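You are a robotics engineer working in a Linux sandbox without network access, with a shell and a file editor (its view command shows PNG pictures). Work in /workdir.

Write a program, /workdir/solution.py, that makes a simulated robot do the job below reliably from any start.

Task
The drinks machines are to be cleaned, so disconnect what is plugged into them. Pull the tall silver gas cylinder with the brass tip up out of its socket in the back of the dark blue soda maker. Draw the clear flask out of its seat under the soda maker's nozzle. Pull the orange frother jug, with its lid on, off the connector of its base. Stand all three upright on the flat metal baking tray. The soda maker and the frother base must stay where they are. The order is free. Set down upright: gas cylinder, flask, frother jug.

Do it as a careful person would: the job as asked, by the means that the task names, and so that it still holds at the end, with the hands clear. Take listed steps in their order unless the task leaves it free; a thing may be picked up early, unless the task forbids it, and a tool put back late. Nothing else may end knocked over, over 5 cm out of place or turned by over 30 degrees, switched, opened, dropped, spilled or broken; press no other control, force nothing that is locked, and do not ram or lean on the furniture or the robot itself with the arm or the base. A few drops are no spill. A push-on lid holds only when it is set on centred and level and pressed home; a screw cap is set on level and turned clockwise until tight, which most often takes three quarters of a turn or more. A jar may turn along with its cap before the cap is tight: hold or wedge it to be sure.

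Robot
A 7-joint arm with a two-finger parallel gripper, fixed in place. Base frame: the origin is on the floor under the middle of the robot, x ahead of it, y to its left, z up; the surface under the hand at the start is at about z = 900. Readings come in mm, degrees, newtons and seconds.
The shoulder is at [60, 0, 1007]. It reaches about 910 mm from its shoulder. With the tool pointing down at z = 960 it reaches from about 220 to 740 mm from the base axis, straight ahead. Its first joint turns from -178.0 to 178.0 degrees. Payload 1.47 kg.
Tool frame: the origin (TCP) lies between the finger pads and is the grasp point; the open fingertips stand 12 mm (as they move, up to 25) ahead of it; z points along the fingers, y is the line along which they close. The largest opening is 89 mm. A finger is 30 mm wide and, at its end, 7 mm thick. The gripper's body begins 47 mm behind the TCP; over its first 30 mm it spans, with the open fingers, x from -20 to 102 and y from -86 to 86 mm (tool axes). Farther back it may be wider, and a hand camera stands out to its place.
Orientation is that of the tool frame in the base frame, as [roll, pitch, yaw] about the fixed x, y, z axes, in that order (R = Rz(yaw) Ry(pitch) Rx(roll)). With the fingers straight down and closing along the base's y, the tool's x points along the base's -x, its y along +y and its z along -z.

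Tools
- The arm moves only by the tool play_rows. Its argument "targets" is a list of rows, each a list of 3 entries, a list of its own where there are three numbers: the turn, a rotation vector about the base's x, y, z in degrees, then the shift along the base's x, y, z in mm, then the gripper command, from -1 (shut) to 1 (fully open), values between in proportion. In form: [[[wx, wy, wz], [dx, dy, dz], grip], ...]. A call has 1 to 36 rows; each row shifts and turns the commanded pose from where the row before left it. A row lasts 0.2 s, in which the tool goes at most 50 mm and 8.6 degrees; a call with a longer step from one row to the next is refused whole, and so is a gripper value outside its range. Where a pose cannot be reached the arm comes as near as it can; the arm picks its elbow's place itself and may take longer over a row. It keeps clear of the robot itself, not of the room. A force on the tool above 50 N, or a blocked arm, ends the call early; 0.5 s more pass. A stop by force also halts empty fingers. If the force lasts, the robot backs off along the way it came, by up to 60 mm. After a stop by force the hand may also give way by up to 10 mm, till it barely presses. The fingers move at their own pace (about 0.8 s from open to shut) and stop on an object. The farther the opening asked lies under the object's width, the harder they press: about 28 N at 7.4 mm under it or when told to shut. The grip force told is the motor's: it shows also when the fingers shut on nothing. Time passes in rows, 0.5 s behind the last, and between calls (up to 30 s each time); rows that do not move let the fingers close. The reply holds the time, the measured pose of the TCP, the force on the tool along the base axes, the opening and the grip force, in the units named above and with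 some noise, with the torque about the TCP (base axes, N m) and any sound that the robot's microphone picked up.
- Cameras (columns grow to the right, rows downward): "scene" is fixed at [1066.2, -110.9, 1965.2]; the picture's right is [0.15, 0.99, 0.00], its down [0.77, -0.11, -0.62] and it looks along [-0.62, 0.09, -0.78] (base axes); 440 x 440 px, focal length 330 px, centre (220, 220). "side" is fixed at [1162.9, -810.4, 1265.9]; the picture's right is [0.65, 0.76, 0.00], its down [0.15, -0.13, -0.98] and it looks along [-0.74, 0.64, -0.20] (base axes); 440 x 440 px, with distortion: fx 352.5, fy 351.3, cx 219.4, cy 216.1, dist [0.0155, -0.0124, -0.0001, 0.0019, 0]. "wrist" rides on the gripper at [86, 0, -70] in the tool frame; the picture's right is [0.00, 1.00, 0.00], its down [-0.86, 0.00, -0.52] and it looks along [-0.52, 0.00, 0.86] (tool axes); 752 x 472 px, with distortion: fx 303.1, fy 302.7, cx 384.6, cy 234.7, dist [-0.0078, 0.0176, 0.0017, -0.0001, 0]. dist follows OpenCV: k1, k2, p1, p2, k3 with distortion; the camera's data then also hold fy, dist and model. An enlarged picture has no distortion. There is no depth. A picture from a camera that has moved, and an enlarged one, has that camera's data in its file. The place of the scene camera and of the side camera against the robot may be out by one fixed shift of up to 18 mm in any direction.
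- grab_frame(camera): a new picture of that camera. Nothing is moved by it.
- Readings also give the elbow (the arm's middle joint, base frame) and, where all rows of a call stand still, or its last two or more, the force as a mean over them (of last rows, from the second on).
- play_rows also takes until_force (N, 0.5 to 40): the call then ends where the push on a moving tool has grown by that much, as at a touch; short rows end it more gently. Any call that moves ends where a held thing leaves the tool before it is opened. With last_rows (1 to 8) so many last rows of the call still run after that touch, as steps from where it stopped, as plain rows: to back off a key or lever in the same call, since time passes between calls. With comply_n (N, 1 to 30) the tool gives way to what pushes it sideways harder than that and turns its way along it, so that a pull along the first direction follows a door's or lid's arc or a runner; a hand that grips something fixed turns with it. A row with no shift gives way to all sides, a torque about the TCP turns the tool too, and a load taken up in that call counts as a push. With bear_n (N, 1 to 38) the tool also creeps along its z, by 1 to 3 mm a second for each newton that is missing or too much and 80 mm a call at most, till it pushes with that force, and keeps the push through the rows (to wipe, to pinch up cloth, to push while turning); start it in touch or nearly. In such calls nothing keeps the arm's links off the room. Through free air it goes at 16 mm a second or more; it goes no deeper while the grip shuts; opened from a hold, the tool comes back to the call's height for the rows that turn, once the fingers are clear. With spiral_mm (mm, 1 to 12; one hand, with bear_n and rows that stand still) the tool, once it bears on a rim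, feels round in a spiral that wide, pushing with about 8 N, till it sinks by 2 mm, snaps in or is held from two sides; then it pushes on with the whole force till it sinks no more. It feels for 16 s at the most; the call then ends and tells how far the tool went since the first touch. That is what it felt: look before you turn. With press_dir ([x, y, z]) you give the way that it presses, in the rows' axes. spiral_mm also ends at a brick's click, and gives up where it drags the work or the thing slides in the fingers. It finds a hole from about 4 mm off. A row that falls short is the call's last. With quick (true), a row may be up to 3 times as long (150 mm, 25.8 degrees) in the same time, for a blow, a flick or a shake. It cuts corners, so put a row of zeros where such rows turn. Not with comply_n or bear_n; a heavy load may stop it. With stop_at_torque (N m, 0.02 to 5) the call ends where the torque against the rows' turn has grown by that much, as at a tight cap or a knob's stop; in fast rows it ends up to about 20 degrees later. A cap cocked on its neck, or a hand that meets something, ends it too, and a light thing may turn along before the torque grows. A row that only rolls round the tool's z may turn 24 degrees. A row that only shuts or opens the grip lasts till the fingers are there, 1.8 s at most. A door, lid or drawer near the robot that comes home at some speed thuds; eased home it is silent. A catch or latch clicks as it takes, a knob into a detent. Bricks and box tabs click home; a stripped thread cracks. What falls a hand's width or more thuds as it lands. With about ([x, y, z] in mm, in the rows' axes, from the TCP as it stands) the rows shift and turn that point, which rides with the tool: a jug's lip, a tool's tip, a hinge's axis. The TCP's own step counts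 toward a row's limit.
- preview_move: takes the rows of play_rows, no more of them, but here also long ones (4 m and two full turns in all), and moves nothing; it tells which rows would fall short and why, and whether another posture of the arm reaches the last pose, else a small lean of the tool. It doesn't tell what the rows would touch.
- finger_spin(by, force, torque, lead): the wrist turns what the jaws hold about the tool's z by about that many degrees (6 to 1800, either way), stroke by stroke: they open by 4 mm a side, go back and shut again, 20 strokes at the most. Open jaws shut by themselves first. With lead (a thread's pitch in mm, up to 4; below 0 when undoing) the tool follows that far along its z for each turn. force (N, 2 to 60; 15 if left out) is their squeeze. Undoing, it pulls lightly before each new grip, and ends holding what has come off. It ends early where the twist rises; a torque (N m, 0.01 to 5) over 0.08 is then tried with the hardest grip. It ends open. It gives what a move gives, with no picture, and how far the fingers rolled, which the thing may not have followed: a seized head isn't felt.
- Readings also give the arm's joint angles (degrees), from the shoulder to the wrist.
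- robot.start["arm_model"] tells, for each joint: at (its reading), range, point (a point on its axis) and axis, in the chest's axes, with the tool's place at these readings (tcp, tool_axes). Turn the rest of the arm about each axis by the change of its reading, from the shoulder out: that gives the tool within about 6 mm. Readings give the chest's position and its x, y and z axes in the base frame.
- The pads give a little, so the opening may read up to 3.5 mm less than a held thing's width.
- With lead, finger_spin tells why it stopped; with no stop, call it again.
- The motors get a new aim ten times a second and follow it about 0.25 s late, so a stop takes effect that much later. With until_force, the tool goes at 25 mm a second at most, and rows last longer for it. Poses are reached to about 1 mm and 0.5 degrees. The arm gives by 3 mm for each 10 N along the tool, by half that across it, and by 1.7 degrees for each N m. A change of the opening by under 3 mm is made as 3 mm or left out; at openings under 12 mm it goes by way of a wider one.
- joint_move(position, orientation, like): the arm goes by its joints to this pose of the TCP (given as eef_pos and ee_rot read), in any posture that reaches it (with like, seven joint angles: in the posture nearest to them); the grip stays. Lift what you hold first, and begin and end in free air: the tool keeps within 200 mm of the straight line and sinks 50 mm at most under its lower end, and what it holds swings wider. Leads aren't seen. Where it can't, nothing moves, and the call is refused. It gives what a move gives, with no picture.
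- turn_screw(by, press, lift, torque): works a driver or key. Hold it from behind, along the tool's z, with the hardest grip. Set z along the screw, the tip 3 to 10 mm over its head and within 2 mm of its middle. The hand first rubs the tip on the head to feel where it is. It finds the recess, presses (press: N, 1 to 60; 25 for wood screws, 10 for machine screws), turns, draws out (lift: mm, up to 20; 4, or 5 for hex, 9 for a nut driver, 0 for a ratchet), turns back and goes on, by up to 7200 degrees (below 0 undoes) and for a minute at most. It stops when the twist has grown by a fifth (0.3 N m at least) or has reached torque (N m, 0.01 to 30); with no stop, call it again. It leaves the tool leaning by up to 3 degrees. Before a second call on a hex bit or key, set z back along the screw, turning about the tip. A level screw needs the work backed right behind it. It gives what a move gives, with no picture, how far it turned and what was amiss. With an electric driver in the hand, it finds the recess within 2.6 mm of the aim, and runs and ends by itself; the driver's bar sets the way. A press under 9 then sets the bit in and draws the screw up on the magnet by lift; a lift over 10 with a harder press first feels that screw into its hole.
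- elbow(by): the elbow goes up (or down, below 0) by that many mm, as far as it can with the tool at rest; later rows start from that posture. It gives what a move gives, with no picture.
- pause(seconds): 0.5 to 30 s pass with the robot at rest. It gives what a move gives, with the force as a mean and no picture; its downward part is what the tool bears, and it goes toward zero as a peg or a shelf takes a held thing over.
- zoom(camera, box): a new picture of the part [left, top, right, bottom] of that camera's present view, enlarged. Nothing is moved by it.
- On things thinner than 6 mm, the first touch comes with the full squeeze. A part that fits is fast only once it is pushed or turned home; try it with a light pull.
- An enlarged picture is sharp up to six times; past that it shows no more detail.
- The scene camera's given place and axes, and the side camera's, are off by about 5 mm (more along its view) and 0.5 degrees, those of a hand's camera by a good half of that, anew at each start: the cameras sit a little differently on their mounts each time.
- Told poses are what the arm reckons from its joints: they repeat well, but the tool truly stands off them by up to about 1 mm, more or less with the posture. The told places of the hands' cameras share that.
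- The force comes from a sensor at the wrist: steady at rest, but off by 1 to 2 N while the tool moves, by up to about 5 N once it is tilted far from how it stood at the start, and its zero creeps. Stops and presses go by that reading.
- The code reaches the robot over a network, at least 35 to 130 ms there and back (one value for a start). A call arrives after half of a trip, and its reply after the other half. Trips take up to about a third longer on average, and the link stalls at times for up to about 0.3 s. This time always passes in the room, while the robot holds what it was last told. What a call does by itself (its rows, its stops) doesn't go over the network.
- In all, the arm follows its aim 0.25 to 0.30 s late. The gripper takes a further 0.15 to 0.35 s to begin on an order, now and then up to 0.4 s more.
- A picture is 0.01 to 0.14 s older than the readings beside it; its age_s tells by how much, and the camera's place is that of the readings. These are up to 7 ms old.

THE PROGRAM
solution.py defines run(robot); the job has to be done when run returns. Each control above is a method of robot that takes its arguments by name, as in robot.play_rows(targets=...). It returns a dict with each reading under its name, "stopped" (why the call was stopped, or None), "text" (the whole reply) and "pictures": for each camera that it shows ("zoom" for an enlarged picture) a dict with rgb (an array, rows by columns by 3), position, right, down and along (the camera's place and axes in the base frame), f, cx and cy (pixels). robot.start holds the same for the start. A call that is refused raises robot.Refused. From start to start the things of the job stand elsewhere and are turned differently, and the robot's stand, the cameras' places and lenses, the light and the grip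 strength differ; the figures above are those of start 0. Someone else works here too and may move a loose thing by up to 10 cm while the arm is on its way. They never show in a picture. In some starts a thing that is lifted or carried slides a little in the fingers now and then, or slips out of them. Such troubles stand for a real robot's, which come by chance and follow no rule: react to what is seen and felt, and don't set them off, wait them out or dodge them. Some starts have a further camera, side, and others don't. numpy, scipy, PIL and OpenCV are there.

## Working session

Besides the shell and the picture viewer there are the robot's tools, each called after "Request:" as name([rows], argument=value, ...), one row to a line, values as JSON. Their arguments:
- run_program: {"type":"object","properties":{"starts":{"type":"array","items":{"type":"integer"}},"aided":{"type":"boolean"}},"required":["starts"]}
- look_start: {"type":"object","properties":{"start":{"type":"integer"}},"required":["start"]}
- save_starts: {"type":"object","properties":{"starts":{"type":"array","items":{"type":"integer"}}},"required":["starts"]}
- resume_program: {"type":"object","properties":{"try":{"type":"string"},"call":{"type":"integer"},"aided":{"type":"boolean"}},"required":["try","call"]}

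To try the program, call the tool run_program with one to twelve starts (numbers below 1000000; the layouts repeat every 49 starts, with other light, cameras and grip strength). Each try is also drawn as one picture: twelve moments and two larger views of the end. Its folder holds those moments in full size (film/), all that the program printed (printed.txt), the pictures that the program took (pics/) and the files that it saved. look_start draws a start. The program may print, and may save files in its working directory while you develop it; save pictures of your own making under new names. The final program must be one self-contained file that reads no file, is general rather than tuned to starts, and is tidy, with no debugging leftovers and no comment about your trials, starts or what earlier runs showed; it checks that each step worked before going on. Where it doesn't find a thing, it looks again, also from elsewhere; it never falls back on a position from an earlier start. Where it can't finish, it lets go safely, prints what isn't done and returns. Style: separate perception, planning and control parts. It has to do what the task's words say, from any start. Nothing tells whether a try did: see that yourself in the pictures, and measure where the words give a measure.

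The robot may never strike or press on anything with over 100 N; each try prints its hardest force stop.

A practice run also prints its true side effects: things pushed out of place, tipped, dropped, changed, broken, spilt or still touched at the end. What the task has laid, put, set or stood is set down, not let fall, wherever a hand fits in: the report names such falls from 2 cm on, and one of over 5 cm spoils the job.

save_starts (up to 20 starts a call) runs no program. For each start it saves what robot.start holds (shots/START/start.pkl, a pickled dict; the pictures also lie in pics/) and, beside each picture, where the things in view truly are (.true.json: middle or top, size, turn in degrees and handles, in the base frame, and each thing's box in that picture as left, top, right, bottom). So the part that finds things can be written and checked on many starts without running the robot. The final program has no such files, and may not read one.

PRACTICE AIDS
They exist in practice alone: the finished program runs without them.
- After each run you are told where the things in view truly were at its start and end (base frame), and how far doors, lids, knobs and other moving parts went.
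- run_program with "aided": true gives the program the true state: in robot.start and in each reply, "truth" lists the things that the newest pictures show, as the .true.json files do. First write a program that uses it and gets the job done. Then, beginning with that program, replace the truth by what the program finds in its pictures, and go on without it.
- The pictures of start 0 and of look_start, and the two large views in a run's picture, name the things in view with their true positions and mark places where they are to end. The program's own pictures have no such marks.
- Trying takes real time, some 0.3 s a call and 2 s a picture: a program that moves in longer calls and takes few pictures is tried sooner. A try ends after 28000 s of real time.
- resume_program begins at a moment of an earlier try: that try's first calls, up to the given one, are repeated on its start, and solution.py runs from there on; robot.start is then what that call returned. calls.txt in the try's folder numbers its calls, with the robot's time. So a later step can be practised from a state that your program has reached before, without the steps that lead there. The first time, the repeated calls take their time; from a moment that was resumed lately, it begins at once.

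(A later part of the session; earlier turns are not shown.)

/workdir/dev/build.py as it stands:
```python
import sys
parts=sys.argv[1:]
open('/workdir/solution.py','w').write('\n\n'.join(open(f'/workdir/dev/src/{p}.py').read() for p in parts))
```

```bash
cd /workdir && cat dev/src/x_log.py && cat dev/sum.sh && ls runs/019_start5 runs/019_start5/film && sed -n 25,45p runs/019_start5/calls.txt | cut -c1-250
```

```text
import time,pickle,traceback
_T={};_D=[];_t0=time.time()
def _truth_bodies(T,K):
    B={}
    try:
        m=T['soda maker'];h=np.array(T['soda maker head']['centre']);mc=np.array(m['centre'])
        if 'yaw0' not in _T:
            f=np.array(T['soda flask']['centre']);c=np.array(T['gas cylinder']['centre']);_T['yaw0']=float(bearing(f-c))-m['yaw']
        yaw=m['yaw']+round(wrapped(_T['yaw0'])/90)*90;o=mc+54*heading(yaw);B['soda maker']=Thing('soda maker',*o[:2],yaw)
    except KeyError: pass
    if 'frother jug' in T:
        j=T['frother jug'];jc=np.array(j['centre'])-22*heading(j['yaw']);n='frother jug' if 'frother jug' in K else 'frother base'
        if n in K and (n=='frother jug' or K[n].seated): B[n]=Thing(n,*jc[:2],j['yaw'])
    for n,k,d in (('tray','baking tray',90),('citrus press','lever citrus press',-90),('flask','soda flask',0),('gas cylinder','gas cylinder',0)):
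        if k in T: B[n]=Thing(n,*T[k]['centre'][:2],T[k]['yaw']+d)
    return B
def _errs(tr):
    B=_truth_bodies(_T,tr.things);o=[]
    for n,t in tr.things.items():
        if n in B:
            s=SYMMETRY.get(n,360);b=B[n];o.append(f'{n[-4:]} {np.hypot(t.x-b.x,t.y-b.y):.1f}/{(t.yaw-b.yaw+s/2)%s-s/2:.1f}/d{tr.doubt(n):.0f}')
    return ' '.join(o)
class _Spy:
    def __init__(s,r):
        s.r=r;s.start=r.start;s.Refused=r.Refused;s.n=0;s.job=None;s.note(r.start)
    def note(s,o):
        names=Counter(t['name'] for t in o.get('truth',[]))
        for t in o.get('truth',[]):
            if any(k in t['name'] for k in ('lettuce','juice glass','orange','lid','walnut','dinner','egg')): continue
            old=_T.get(t['name'])
            held=s.job and s.job.load and s.job.load.name in t['name']
            if old and not held and np.linalg.norm(np.subtract(old['centre'],t['centre']))>4: print('   TRUTH',t['name'],old['centre'],old.get('yaw'),'->',t['centre'],t.get('yaw'),'tilt',t.get('tilt'))
            if held and s.job.load.name.split()[-1]==t['name'].split()[-1] and 'pictures' in o and 'wrist' in o['pictures']:
                d=s.job.driver;az=bearing(d.rot[:,2]);print('   HELD',((np.array(t['centre'])-d.pos)@turn(UP*az)).round(0),'tilt',t.get('tilt'),'yaw',round(wrapped(t['yaw']-az)))
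            _T[t['name']]=t
    def __getattr__(s,name):
        def f(**k):
            o=getattr(s.r,name)(**k);s.n+=1;s.note(o)
            if name!='grab_frame':
                tg=k.get('targets');what=name if not tg else f'rows{len(tg)} {np.sum([r[1] for r in tg],axis=0).round().astype(int)} {np.sum([r[0] for r in tg],axis=0).round().astype(int)}'
                snd=[l for l in o['text'].split('\n') if 'sound' in l.lower() or 'heard' in l.lower()]
                print(f' #{s.n}',what,k.get('by',''),f"t{o['clock']}",o['eef_pos'],'F',o['ft_force'],'T',o['torque'],'w',o['gripper_width'],o['gripper_force'],('STOP '+o['stopped'][:110]) if o['stopped'] else '',snd or '')
            return o
        return f
def _wrap(cls,name,show):
    g=getattr(cls,name)
    def f(self,*a,**k):
        t=time.time();r=g(self,*a,**k);show(self,a,r,time.time()-t);return r
    setattr(cls,name,f)
def _dw(w): return '' if w is None else f'{w.pos.round()} az{bearing(w.rot[:,2]):.0f} p{np.degrees(np.arcsin(-w.rot[2,2])):.0f}{"" if w.rot[2,0]>0 else "dn"} o{w.opening} c{w.cost:.0f}'
def _plan(s,a,r,t): print('  PLAN',len(a[1]),'goals',r and ''.join('e' if x.rise else 'm' for x in r.way),r and _dw(r.work),f'{t:.0f}s')
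_wrap(Planner,'plan',_plan)
_wrap(Planner,'transfer',lambda s,a,r,t:print('  CHOSEN',r and (_dw(r[0].work),round(r[0].cost),_dw(r[1].work),round(r[1].cost)),f'{t:.0f}s'))
_wrap(Tracker,'find',lambda s,a,r,t:print('  FIND',a[0].name,r,s.things.get(a[0].name)))
_wrap(Tracker,'update',lambda s,a,r,t:print('   see',a[0].camera[:5],','.join(n[-4:]+('' if v=='seen' else '='+v.upper()) for n,v in r.items()),'|',_errs(s),f'h{s.handle_rating:.2f}'))
def _pre(name):
    g=getattr(Job,name)
    def f(self,*a):
        print('==',name,*[x for x in a if isinstance(x,str)],f'[{time.time()-_t0:.0f}s]');return g(self,*a)
    setattr(Job,name,f)
for _n in ('inspect','look_around','fetch','deliver','put_back','lower','grip'): _pre(_n)
_move=Driver.move
def _mv(self,move,pace,guard=None):
    q0=self.q;r=_move(self,move,pace,guard);J=self.robot.job
    if J and not r and (move[6] or move_length(move)>40):
        q,part,_=Space(J.arm,[],[],hand_spheres(40)).sweep(q0,move,-999,9);h=hand_spheres(40)
        dev=np.linalg.norm(J.arm.bulk(q[0],h)-J.arm.bulk(self.q,h),axis=1).max()
        if dev>6: print(f'   DEV {dev:.0f}mm part{part[0]} dq',(self.q-q[0]).round().astype(int).tolist(),'q0',q0.tolist(),'mv',move.round(1).tolist())
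    return r
Driver.move=_mv
_view=Job.view
def _v(self,camera,picture=None):
    self.driver.robot.job=self;picture=picture or self.driver.picture(camera);v=_view(self,camera,picture)
    _D.append(dict(camera=camera,picture={**picture,'rgb':cv2.imencode('.png',np.ascontiguousarray(picture['rgb']))[1]},spheres=v.robot_spheres,q=self.driver.q,T=dict(_T),n=self.driver.robot.n,
        state=[(t.name,t.x,t.y,t.yaw,t.foot,t.seated) for t in self.tracker.things.values()],errors=dict(self.tracker.errors),cov=self.tracker.covariance.copy(),load=self.load and self.load.name))
    return v
Job.view=_v
_run=run
def run(robot):
    try: _run(_Spy(robot))
    except Exception: traceback.print_exc(file=__import__('sys').stdout)
    finally:
        pickle.dump(dict(start={k:v for k,v in robot.start.items() if k!='pictures'},shots=_D),open('data.pkl','wb'));print(f'END {time.time()-_t0:.0f}s'+' '*2600)
#!/bin/bash
for d in /workdir/runs/$1_start*; do echo "######## $d"; grep -E "^== (put|look|inspect|fetch)|Setback|CHOSEN None|END|All three|Not done|Not found|TRUTH|MOVED|MISSING|Trace|Error|DEV|FIND.*False|heard|sound" $d/printed.txt | cut -c1-${2:-150} | sed 's/ *$//; s/== inspect /i:/; s/== fetch /F:/; s/ \[[0-9]*s\]//' | tr '\n' ';' ; echo; grep -E "HELD|== grip" $d/printed.txt | grep -A1 grip | grep HELD | cut -c8-40 | tr '\n' ';'; echo; done
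runs/019_start5:
calls.txt
data.pkl
film
film.png
pics
printed.txt
solution.py

runs/019_start5/film:
00_0s.png
01_37s.png
02_69s.png
03_85s.png
04_103s.png
05_134s.png
06_148s.png
07_175s.png
08_197s.png
09_235s.png
10_272s.png
11_300s.png
25 84.7 s grab_frame
26 84.8 s grab_frame
27 86.7 s pause
28 88.3 s play_rows
29 90.5 s play_rows
30 91.6 s pause
31 96.4 s play_rows
32 98.2 s play_rows
33 100.1 s play_rows
34 102.8 s play_rows
35 102.9 s grab_frame
36 103.0 s grab_frame
37 103.9 s grab_frame
38 104.0 s grab_frame
39 104.1 s grab_frame
40 111.5 s play_rows
41 111.6 s grab_frame
42 111.7 s grab_frame
43 134.1 s play_rows
44 136.6 s play_rows
45 137.9 s play_rows
```

```bash
cd /workdir && cat dev/src/b_see.py
```

```text
# =============================================================================
# Perception
# =============================================================================

def unit(vectors):
    return vectors / (np.linalg.norm(vectors, axis=-1, keepdims=True) + 1e-9)


def directions(step, elevations):
    """Unit vectors all round at each elevation: (elevations, azimuths, 3)."""
    return np.array([np.cos(e) * heading(np.arange(0, 360, step)) + np.sin(e) * UP for e in np.radians(elevations)])


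def corners_of(part):
    """Points whose convex hull is the part."""
    ball = directions(22.5, (-90, -60, -30, 0, 30, 60, 90))
    if isinstance(part, Round):
        return np.vstack([(part.u, part.v, z) + radius * heading(np.arange(0, 360, 9)) for z, radius in part.profile])
    if isinstance(part, Rod):
        return np.vstack([end + part.radius * ball.reshape(-1, 3) for end in (part.start, part.end)])
    inset = np.array([1, -1])
    inner = [(u, side * (half - part.corner), z) for u, half in zip(part.u + inset * part.corner, part.half_widths)
             for side in inset for z in part.z + inset * part.bevel]
    rounding = (part.bevel * ball + (part.corner - part.bevel) * ball[3]).reshape(-1, 3)
    return np.vstack([corner + rounding for corner in inner])


# Shades are log(red / green), log(blue / green) and log(green). Each colour runs from a pale to a deep shade,
# told as differences from the counter's, and has a spread.
COLOURS = {"dark blue": ((-0.11, 0.07, -0.45), (-0.28, 0.2, -0.9), 0.05),
           "wood": ((0.14, -0.12, -0.2), (0.29, -0.44, -0.45), 0.045),
           "orange": ((0.35, -0.08, -0.6), (0.66, -0.36, -0.9), 0.075),
           "green": ((-0.06, -0.11, 0.1), (-0.08, -0.2, -0.1), 0.035),
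           "black": ((-0.03, 0.08, -1.0), (-0.05, 0.2, -1.8), 0.08)}
COUNTER_SHADE = (0.09, -0.27, 4.95)
COUNTER_POINTS = np.array(list(product(range(350, 800, 25), range(-800, 800, 25), [TABLE])))
EDGE_SLOPE = 6.0
SYMMETRY = {"tray": 180, "gas cylinder": 1, "flask": 1}

# Points on a thing's outline with their tangents, the share of the outline that they are, and points on its coloured faces.
Sight = namedtuple("Sight", "outline tangents share patches colours")
Match = namedtuple("Match", "thing rating share")


class Model:
    """Points spread over the edges and faces of a thing and what sits in it, in the thing's frame."""

    BOUNDS = np.vstack([directions(22.5, (-45, 0, 45)).reshape(-1, 3), UP, -UP])
    SPACING, PATCH = 4.0, 150.0

    def __init__(self, name, seated):
        rng, edges, patches, self.bounds = np.random.default_rng(0), [], [], []
        for member in Thing(name, 0, 0, 0, 0, seated).members():
            for part in (part for part in SHAPES[member.name] if part.colour):
                corners = member.place(corners_of(part)).round(3)
                hull, index = ConvexHull(corners), len(self.bounds)
                normals, faces = hull.equations[:, :3], corners[hull.simplices]
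                self.bounds.append((corners @ self.BOUNDS.T).max(axis=0) - 1.0 if part.colour != "hollow" else np.full(len(self.BOUNDS), -np.inf))
                face, k = np.nonzero(hull.neighbors > np.arange(len(faces))[:, None])
                a, b, other = faces[face, (k + 1) % 3], faces[face, (k + 2) % 3], hull.neighbors[face, k]
                bent = (normals[face] * normals[other]).sum(axis=1) < 0.9999
                i = self._spread(bent * np.linalg.norm(b - a, axis=1) / self.SPACING, rng)
                edges.append(np.column_stack([a[i] + (b - a)[i] * rng.random((len(i), 1)), unit(b - a)[i],
                                              normals[face[i]], normals[other[i]], np.full(len(i), index)]))
                if part.colour in COLOURS:
                    areas = np.linalg.norm(np.cross(faces[:, 1] - faces[:, 0], faces[:, 2] - faces[:, 0]), axis=1) / 2
                    i = self._spread(areas / self.PATCH, rng)
                    points = (faces[i] * rng.dirichlet((1, 1, 1), len(i))[..., None]).sum(axis=1)
                    patches.append(np.column_stack([points, normals[i], np.full((len(i), 2), (list(COLOURS).index(part.colour), index))]))
        self.bounds = np.array(self.bounds)
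        self.edges = rng.permutation(np.vstack(edges))
        self.patches = rng.permutation(np.vstack(patches + [np.zeros((0, 8))]))

    @staticmethod
    def _spread(counts, rng):
        return np.repeat(np.arange(len(counts)), (counts + rng.random(len(counts))).astype(int))

    def hides(self, eye, points, parts=None):
        """Which points lie behind a part other than their own, as seen from the eye."""
        at_eye, rate = self.BOUNDS @ eye, (points - eye) @ self.BOUNDS.T + 1e-9
        crossing = ((self.bounds - at_eye).astype(np.float32) / rate[:, None].astype(np.float32))
        enter = np.where(rate[:, None] < 0, crossing, 0).max(axis=2)
        leave = np.where(rate[:, None] > 0, crossing, 1).min(axis=2)
        through = np.maximum(enter, 0) < np.minimum(leave, 1)
        if parts is not None:
            through[np.arange(len(points)), parts.astype(int)] = False
        return through.any(axis=1)

    def seen_from(self, eye, count):
        """Up to `count` points of the outline and of the coloured faces that the thing itself doesn't hide."""
        ways = eye - self.edges[:, :3]
        edges = self.edges[(ways * self.edges[:, 6:9]).sum(axis=1) * (ways * self.edges[:, 9:12]).sum(axis=1) < 0][:count]
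        facing = (unit(eye - self.patches[:, :3]) * self.patches[:, 3:6]).sum(axis=1)
        patches = self.patches[facing > np.linspace(0.15, 1, 7)[np.arange(len(facing)) % 7] - 0.05][:count]
        return (rows[~self.hides(eye, rows[:, :3], rows[:, -1])] for rows in (edges, patches))


@cache
def model_of(name, seated):
    return Model(name, seated)


class View:
    """A picture with its camera's place, and the spheres of the robot that may stand in its way."""

    def __init__(self, camera, picture, robot_spheres):
        self.camera, self.robot_spheres = camera, robot_spheres
        self.told_eye = np.array(picture["position"], float)
        self.told_axes = np.column_stack([picture[axis] for axis in ("right", "down", "along")])
        self.eye, self.axes = self.told_eye, self.told_axes
        self.focal = np.array([picture["f"], picture.get("fy", picture["f"])])
        self.centre = np.array([picture["cx"], picture["cy"]]) - 0.5
        rgb = np.ascontiguousarray(picture["rgb"], np.uint8)
        if "dist" in picture:
            lens = np.column_stack([np.diag([*self.focal, 1])[:, :2], [*self.centre, 1]])
            source = cv2.initUndistortRectifyMap(lens, np.array(picture["dist"], float), None, lens, rgb.shape[1::-1], cv2.CV_32FC2)[0]
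            rgb = cv2.remap(rgb, source, None, cv2.INTER_LINEAR, borderMode=cv2.BORDER_REPLICATE)
        self.rgb, self.smooth = rgb, cv2.GaussianBlur(rgb.astype(np.float32), (0, 0), 0.7)
        self.size, self.maps = np.array(rgb.shape[1::-1]), {}

    def correct(self, error):
        """Moves the camera from its told place by a shift and a turn in its own axes."""
        self.eye, self.axes = self.told_eye + self.told_axes @ error[:3], self.told_axes @ turn(error[3:])

    def project(self, points):
        local = (points - self.eye) @ self.axes
        return local[..., :2] / np.maximum(local[..., 2:], 1) * self.focal + self.centre

    def shows(self, points, others=()):
        """Which points lie in the picture, hidden neither by the robot nor by the other things."""
        pixels, ways = self.project(points), points - self.eye
        free = (np.abs((pixels + 0.5) / self.size - 0.5) < 0.475).all(axis=1) & (ways @ self.axes[:, 2] > 30)
        centres, radii = self.robot_spheres[:, :3] - self.eye, self.robot_spheres[:, 3]
        along = unit(ways) @ centres.T
        aside = (centres ** 2).sum(axis=1) - along ** 2
        free &= ~((aside < (radii + 3) ** 2) & (along > radii + 10) & (along < np.linalg.norm(ways, axis=1)[:, None])).any(axis=1)
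        for other in others:
            free[free] = ~model_of(other.name, other.seated).hides(other.local(self.eye), other.local(points[free]))
        return free

    def sight(self, thing, others=(), count=400):
        """What this view would show of the thing, and what share that is of all that faces the camera."""
        edges, patches = model_of(thing.name, thing.seated).seen_from(thing.local(self.eye), count)
        on_edge, on_face = (self.shows(thing.place(rows[:, :3]), others) for rows in (edges, patches))
        return Sight(edges[on_edge, :3], edges[on_edge, 3:6], on_edge.sum() / max(1, len(edges)),
                     patches[on_face, :3], patches[on_face, 6].astype(int))

    def across(self, thing, sight):
        """The pixels of an outline, and the unit directions across it."""
        pixels = self.project(thing.place(sight.outline))
        return pixels, unit(self.project(thing.place(sight.outline + sight.tangents)) - pixels) @ [[0, 1], [-1, 0]]

    def edges_near(self, thing, sight, window):
        """For each point of the outline the direction across it, how far along that an edge lies, and how clear it is."""
        pixels, normals = self.across(thing, sight)
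        steps = np.arange(-2 * window - 1, 2 * window + 1.1, 0.5)
        profile = 0
        for aside in (-1.5, 0, 1.5):
            line = (pixels + aside * normals @ [[0, 1], [-1, 0]])[:, None] + steps[:, None] * normals[:, None]
            profile = profile + cv2.remap(self.smooth, line.astype(np.float32), None, cv2.INTER_LINEAR) / 3
        slope = np.linalg.norm(profile[:, 2:] - profile[:, :-2], axis=2)
        before, peak, after = slope[:, :-2], slope[:, 1:-1], slope[:, 2:]
        clear = peak ** 2 / (peak ** 2 + EDGE_SLOPE ** 2) * (peak >= np.maximum(before, after))
        best = np.arange(len(pixels)), np.argmax(clear * np.sqrt(peak) * np.exp(-0.5 * (steps[2:-2] / window) ** 2), axis=1)
        offset = steps[2:-2][best[1]] + 0.25 * np.clip((after - before) / (2 * peak - before - after + 1e-6), -1, 1)[best]
        return normals, (pixels * normals).sum(axis=1) + offset, clear[best]

    def _evidence(self, blur):
        """Maps, blurred by about so many pixels, of how edges lie and of how well each colour fits."""
        level = int(np.clip(round(2 * np.log2(blur)), -1, 8))
        if level not in self.maps:
            sigma = 2 ** (level / 2)
            edges = cv2.GaussianBlur(self.edge_map, (0, 0), sigma) * np.hypot(1, 0.7 * sigma)
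            colours = np.array([cv2.GaussianBlur(fit, (0, 0), sigma / 2) for fit in self.colour_maps])
            edges[[0, -1]] = edges[:, [0, -1]] = colours[:, [0, -1]] = colours[:, :, [0, -1]] = 0
            self.maps[level] = edges.reshape(-1, 2).T.copy(), colours.reshape(len(COLOURS), -1)
        return self.maps[level]

    @cached_property
    def edge_map(self):
        """Twice the angle of the picture's slope, as a vector that grows to length one at a clear edge."""
        dx, dy = (cv2.Sobel(self.smooth, cv2.CV_32F, *order, scale=1 / 8) for order in ((1, 0), (0, 1)))
        xx, yy, xy = ((a * b).sum(axis=2) for a, b in ((dx, dx), (dy, dy), (dx, dy)))
        return np.dstack([xx - yy, 2 * xy]) / (xx + yy + EDGE_SLOPE ** 2)[..., None]

    @cached_property
    def colour_maps(self):
        """How well each pixel fits each colour, with the counter as the reference for the light."""
        red, green, blue = np.log(self.smooth + 12).transpose(2, 0, 1)
        shades = np.dstack([red - green, blue - green, green])
        columns, rows = self.project(COUNTER_POINTS[self.shows(COUNTER_POINTS)]).astype(int).T
        lit = self.smooth[rows, columns].max(axis=1, initial=0) < 245
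        shades -= np.median(np.vstack([shades[rows, columns][lit]] + 20 * [COUNTER_SHADE]), axis=0)
        maps = []
        for pale, deep, spread in COLOURS.values():
            scale = np.float32([1, 1, 0.2]) / spread
            off, span = (shades - np.float32(pale)) * scale, np.float32(np.subtract(deep, pale)) * scale
            off -= np.clip(off @ span / (span @ span), 0, 1)[..., None] * span
            maps.append(np.exp(-0.5 * (off ** 2).sum(axis=2)))
        return maps

    def _pixel_index(self, points, shifts):
        """Where in the flattened picture the points fall for each shift; the dead border for those outside."""
        x, y, depth = ((points - self.eye) @ self.axes).T.astype(np.float32)[:, None] + (shifts @ self.axes).T.astype(np.float32)[..., None]
        column, row = (np.clip(a / np.maximum(depth, 1) * f + c + 0.5, 0, size - 1).astype(np.int32)
                       for a, f, c, size in zip((x, y), self.focal.tolist(), self.centre.tolist(), self.size.tolist()))
        return row * int(self.size[0]) + column

    def rate(self, thing, sight, shifts, blur):
        """How well the picture bears out the thing at each shift, from 0 to 1, looking about `blur` mm around."""
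        edges, colours = self._evidence(blur * self.focal[0] / np.linalg.norm(thing.place(sight.outline) - self.eye, axis=1).mean())
        x, y = self.across(thing, sight)[1].T.astype(np.float32)
        index = self._pixel_index(thing.place(sight.outline), shifts)
        rating = np.clip(edges[0, index] * (x * x - y * y) + edges[1, index] * (2 * x * y), -0.5, 1).mean(axis=1)
        if len(sight.patches) < 8:
            return rating
        return (rating + colours[sight.colours, self._pixel_index(thing.place(sight.patches), shifts)].mean(axis=1)) / 2

    def best_near(self, thing, others, reach, swing, step):
        """The best of the places within `reach` mm and `swing` degrees, tried in steps of `step` mm."""
        sight = self.sight(thing, others, 100 if step > 10 else 200)
        if sight.share < 0.2:
            return Match(thing, 0.0, sight.share)
        line = step * np.arange(-(reach // step), reach // step + 1)
        shifts = np.array(list(product(line, line, [0])))
        spins = np.linspace(-swing, swing, 1 + 2 * int(swing / (0.5 * step)))
        ratings = np.array([self.rate(thing.moved(0 * UP, spin), sight, shifts, step / 2) for spin in spins])
        i, k = np.unravel_index(np.argmax(ratings), ratings.shape)
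        return Match(thing.moved(shifts[k], spins[i]), float(ratings[i, k]), sight.share)

    def match(self, thing, others, reach, swing):
        """The place near the thing's own at which the picture shows it best, found from coarse to fine."""
        for step in (16, 6, 2):
            if reach >= step or step == 2:
                found = self.best_near(thing, others, reach, swing, step)
                thing, reach, swing = found.thing, min(reach, 1.2 * step), min(swing, 0.8 * step)
        return found

    def candidates(self, thing, count=5):
        """The likeliest places of a thing anywhere on the counter within the arm's reach."""
        found = [self.best_near(replace(thing, x=x, y=y, yaw=yaw), (), 100, 10, 20)
                 for x in (350, 570, 790) for y in range(-770, 800, 220) for yaw in range(0, SYMMETRY.get(thing.name, 360), 30)]
        found.sort(key=lambda match: -match.rating * match.share ** 0.3)
        return [self.match(match.thing, (), 24, 15) for match in found[:count]]

    def handle(self, frother, others):
        """The frother turned so that its jug's handle fits the picture best, rated by the handle alone."""
        found = []
        for yaw in range(0, 360, 5):
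            turned = replace(frother, yaw=yaw)
            whole = self.sight(turned, others, 600)
            on_edge, on_face = (points[:, 0] > 60 for points in (whole.outline, whole.patches))
            if on_edge.sum() > 20:
                sight = Sight(whole.outline[on_edge], whole.tangents[on_edge], 1.0, whole.patches[on_face], whole.colours[on_face])
                found.append(Match(turned, float(self.rate(turned, sight, np.zeros((1, 3)), 1.5)[0]), 1.0))
        return max(found, key=lambda match: match.rating, default=Match(frother, 0.0, 0.0))


class Estimate:
    """Where the things stand and how the cameras are off, with the joint uncertainty of it all (a Kalman filter)."""

    CAMERA_DOUBT = {"scene": (12, 0.5), "side": (12, 0.5), "wrist": (2.5, 0.3)}
    INDEPENDENT = 12

    def __init__(self):
        self.things, self.errors = {}, {camera: np.zeros(6) for camera in self.CAMERA_DOUBT}
        self.slots = {camera: 6 * i + np.arange(6) for i, camera in enumerate(self.errors)}
        self.slots.update({name: 18 + 3 * i + np.arange(3) for i, name in enumerate(SHAPES)})
        self.covariance = np.diag(np.r_[np.repeat(list(self.CAMERA_DOUBT.values()), 3), np.ones(3 * len(SHAPES))] ** 2)

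    def put(self, thing, doubt, yaw_doubt):
        """Takes a thing to be at a new place, known to within these doubts."""
        self.things[thing.name], slot = thing, self.slots[thing.name]
        self.covariance[slot], self.covariance[:, slot] = 0, 0
        self.covariance[slot, slot] = np.square([doubt, doubt, yaw_doubt])

    def others(self, name):
        return [thing for thing in self.things.values() if thing.name != name]

    def doubt(self, name):
        """The spread of a thing's place in mm, a degree counting as 1.5."""
        slot = self.slots[name]
        return np.sqrt(self.covariance[slot, slot] @ [1, 1, 1.5 ** 2])

    def mismatch(self, view, name):
        """How far, in mm, a thing may seem to be from its place in a view."""
        variance = self.covariance[self.slots[view.camera], self.slots[view.camera]]
        per_degree = np.radians(np.linalg.norm(self.things[name].origin - view.eye))
        return np.clip(4 + 2.5 * np.sqrt(self.doubt(name) ** 2 + variance[:3].sum() + per_degree ** 2 * variance[3:].sum()), 6, 48)

    def _placed(self, view, name, step):
        view.correct(self.errors[view.camera] + step[self.slots[view.camera]])
        x, y, yaw = step[self.slots[name]]
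        return self.things[name].moved((x, y, 0), yaw)

    def fuse(self, view, shown):
        """Fits the outlines of things to the edges of a view, beginning where it seems to show them."""
        camera = self.slots[view.camera]
        self.covariance[camera, camera] += np.repeat(self.CAMERA_DOUBT[view.camera], 3) ** 2 / 40
        prior, step = np.linalg.inv(self.covariance), np.zeros(len(self.covariance))
        for window in (4, 3, 2, 1.5, 1.5):
            sights = {thing.name: view.sight(thing, self.others(thing.name)) for thing in shown}
            edges = {thing.name: view.edges_near(thing, sights[thing.name], window) for thing in shown if len(sights[thing.name].outline)}
            for repeat in range(4):
                information, pull = prior.copy(), np.zeros(len(step))
                for name, (normals, places, clear) in edges.items():
                    used = np.r_[camera, self.slots[name]]
                    trials = step + 0.1 * np.vstack([np.eye(len(step))[used], 0 * step])
                    fits = np.array([(view.project(self._placed(view, name, trial).place(sights[name].outline)) * normals).sum(axis=1) for trial in trials])
                    slopes, miss = (fits[:-1] - fits[-1]) / 0.1, places - fits[-1]
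                    scale = view.focal[0] / np.linalg.norm(self.things[name].place(sights[name].outline) - view.eye, axis=1)
                    noise = 0.5 ** 2 + (0.6 * scale) ** 2
                    trust = 1 / (1 + miss ** 2 / (noise + (window / 3) ** 2)) if step.any() else 1
                    weighted = slopes * clear * trust / noise * self.INDEPENDENT * sights[name].share / len(miss)
                    information[np.ix_(used, used)] += weighted @ slopes.T
                    pull[used] += weighted @ (miss + step[used] @ slopes)
                step = np.linalg.solve(information, pull)
            shown = [self._placed(view, thing.name, step) for thing in shown]
        self.things = {name: self._placed(view, name, step) for name in self.things}
        self.errors = {camera: error + step[self.slots[camera]] for camera, error in self.errors.items()}
        self.covariance = np.linalg.inv(information)


class Tracker(Estimate):
    """Finds the things in views, follows them, and notices when one has been moved."""

    FAIR, GOOD, PLAIN_HANDLE = 0.3, 0.42, 0.55
    CLOSE = 600.0

    def __init__(self):
        super().__init__()
        self.close_views, self.handle_rating = Counter(), 0.0

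    def members(self, without=None):
        return [member for thing in self.things.values() for member in thing.members() if member.name != without]

    def holder(self, name):
        """The machine that a thing sits in, or else the thing itself; None if its place isn't known."""
        return next((thing for thing in self.things.values() if name in (thing.name, *thing.seated)), None)

    def take(self, name):
        """Notes that a thing has left its place."""
        holder = self.holder(name)
        if holder.name == name:
            del self.things[name]
        else:
            self.things[holder.name] = replace(holder, seated=tuple(other for other in holder.seated if other != name))

    def relocate(self, thing):
        """Notes that a thing is at a place that is only roughly known, with all that stands on it."""
        before = self.things.get(thing.name)
        if before and thing.name == "tray":
            for rider in self.others("tray"):
                if rider.name in SEATS and (np.abs(before.local(rider.origin)[:2]) < TRAY_HALF).all():
                    self.put(rider.moved(thing.place(before.local(rider.origin)) - rider.origin, thing.yaw - before.yaw), 10, 5)
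        if "frother jug" in (thing.name, *thing.seated):
            self.handle_rating = 0.0
        self.put(thing, 25, 8)
        self.close_views[thing.name] = 0

    def well_known(self, name):
        """Whether a thing has been seen well enough to put the fingers round it."""
        holder = self.holder(name)
        return self.close_views[holder.name] >= 2 and (name != "frother jug" or self.handle_rating > self.PLAIN_HANDLE)

    def find(self, thing, views):
        """Looks for a thing all over the counter; the place that the views bear out best is taken."""
        others = self.others(thing.name)
        for view in views:
            view.correct(self.errors[view.camera])

        def support(place):
            matches = [view.match(place, others, 36, 5) for view in views]
            return sum(match.share ** 2 * max(match.rating - self.FAIR, -0.05) for match in matches if match.share > 0.2)

        places = [match.thing for view in views for match in view.candidates(thing) if match.rating > self.FAIR]
        votes = [support(place) for place in places]
        if not places or max(votes) < 0.1:
            return False
        self.relocate(places[np.argmax(votes)])
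        return True

    def _turn_handle(self, view, thing):
        """The frother with its handle where this view shows it, unless another view has shown it better."""
        found = view.handle(thing, self.others(thing.name))
        if found.rating > self.handle_rating:
            self.handle_rating = found.rating
            if abs(wrapped(found.thing.yaw - thing.yaw)) > 6:
                self.put(found.thing, 4, 5)
                return found.thing
        return thing

    def update(self, view):
        """Takes in a view. Tells for each thing that it should show: "seen", "moved" or "missing"."""
        view.correct(self.errors[view.camera])
        report, shown = {}, []
        for name in list(self.things):
            thing, others, reach = self.things[name], self.others(name), self.mismatch(view, name)
            if name in ("flask", "frother base") and not thing.seated:
                continue
            found, wide = view.match(thing, others, reach, min(reach / 3, 10)), view.match(thing, others, 130, 24)
            if wide.share > 0.5 and wide.rating > max(self.GOOD, 1.35 * found.rating) and found.share > 0.3:
                found, report[name] = wide, "moved"
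                self.relocate(found.thing)
            elif found.share > 0.3:
                report[name] = "seen" if found.rating > self.FAIR else "missing"
            if report.get(name, "missing") == "missing":
                continue
            place = found.thing
            if view.camera == "wrist" and found.share > 0.5 and np.linalg.norm(view.eye - place.origin) < self.CLOSE:
                self.close_views[name] += 1
                if "frother jug" in (name, *place.seated):
                    place = self._turn_handle(view, place)
            shown.append(place)
        if shown:
            self.fuse(view, shown)
        return report
```

```bash
cd /workdir && ls runs/019_start5/pics | head -40 && cat dev/mw.py
```

```text
000_scene.json
000_scene.png
000_side.json
000_side.png
000_wrist.json
000_wrist.png
004_scene.json
004_scene.png
005_wrist.json
005_wrist.png
013_scene.json
013_scene.png
014_wrist.json
014_wrist.png
016_scene.json
016_scene.png
017_wrist.json
017_wrist.png
021_scene.json
021_scene.png
022_wrist.json
022_wrist.png
024_scene.json
024_scene.png
025_wrist.json
025_wrist.png
027_scene.json
027_scene.png
028_wrist.json
028_wrist.png
030_scene.json
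030_scene.png
031_wrist.json
031_wrist.png
043_scene.json
043_scene.png
044_wrist.json
044_wrist.png
045_scene.json
045_scene.png
import cv2,numpy as np,glob,sys
d=sys.argv[1];ims=[]
for k in sys.argv[2:]:
    im=cv2.imread(glob.glob(f'/workdir/runs/{d}/pics/{k}*.png')[0]);ims.append(cv2.resize(im,(752,472)) if im.shape[1]==752 else cv2.copyMakeBorder(im,0,32,0,312,0))
if len(ims)%2: ims.append(0*ims[0])
cv2.imwrite('/workdir/dev/m1.png',np.vstack([np.hstack(ims[i:i+2]) for i in range(0,len(ims),2)]))
```

View /workdir/runs/019_start5/film/04_103s.png

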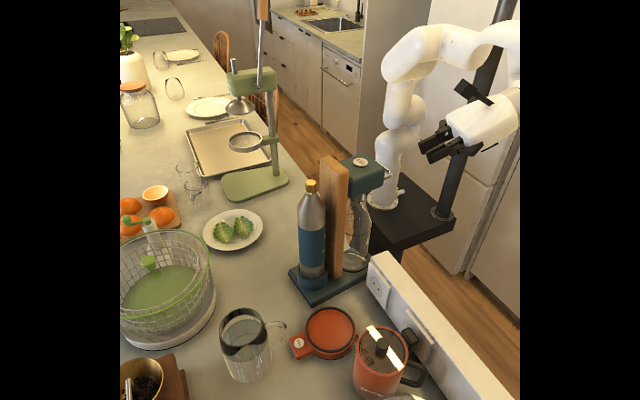

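```bash
cd /workdir && cp -r dev/src dev/src_bak3 && python3 - <<'E'
import re
s=open('dev/src/x_log.py').read()
s=s.replace("if dev>6: print","if dev>22: print")
open('dev/src/x_log.py','w').write(s)
E
python3 dev/build.py a_head b_see c_plan d_ctl x_log && wc -l solution.py
```

```text
1781 solution.py
```

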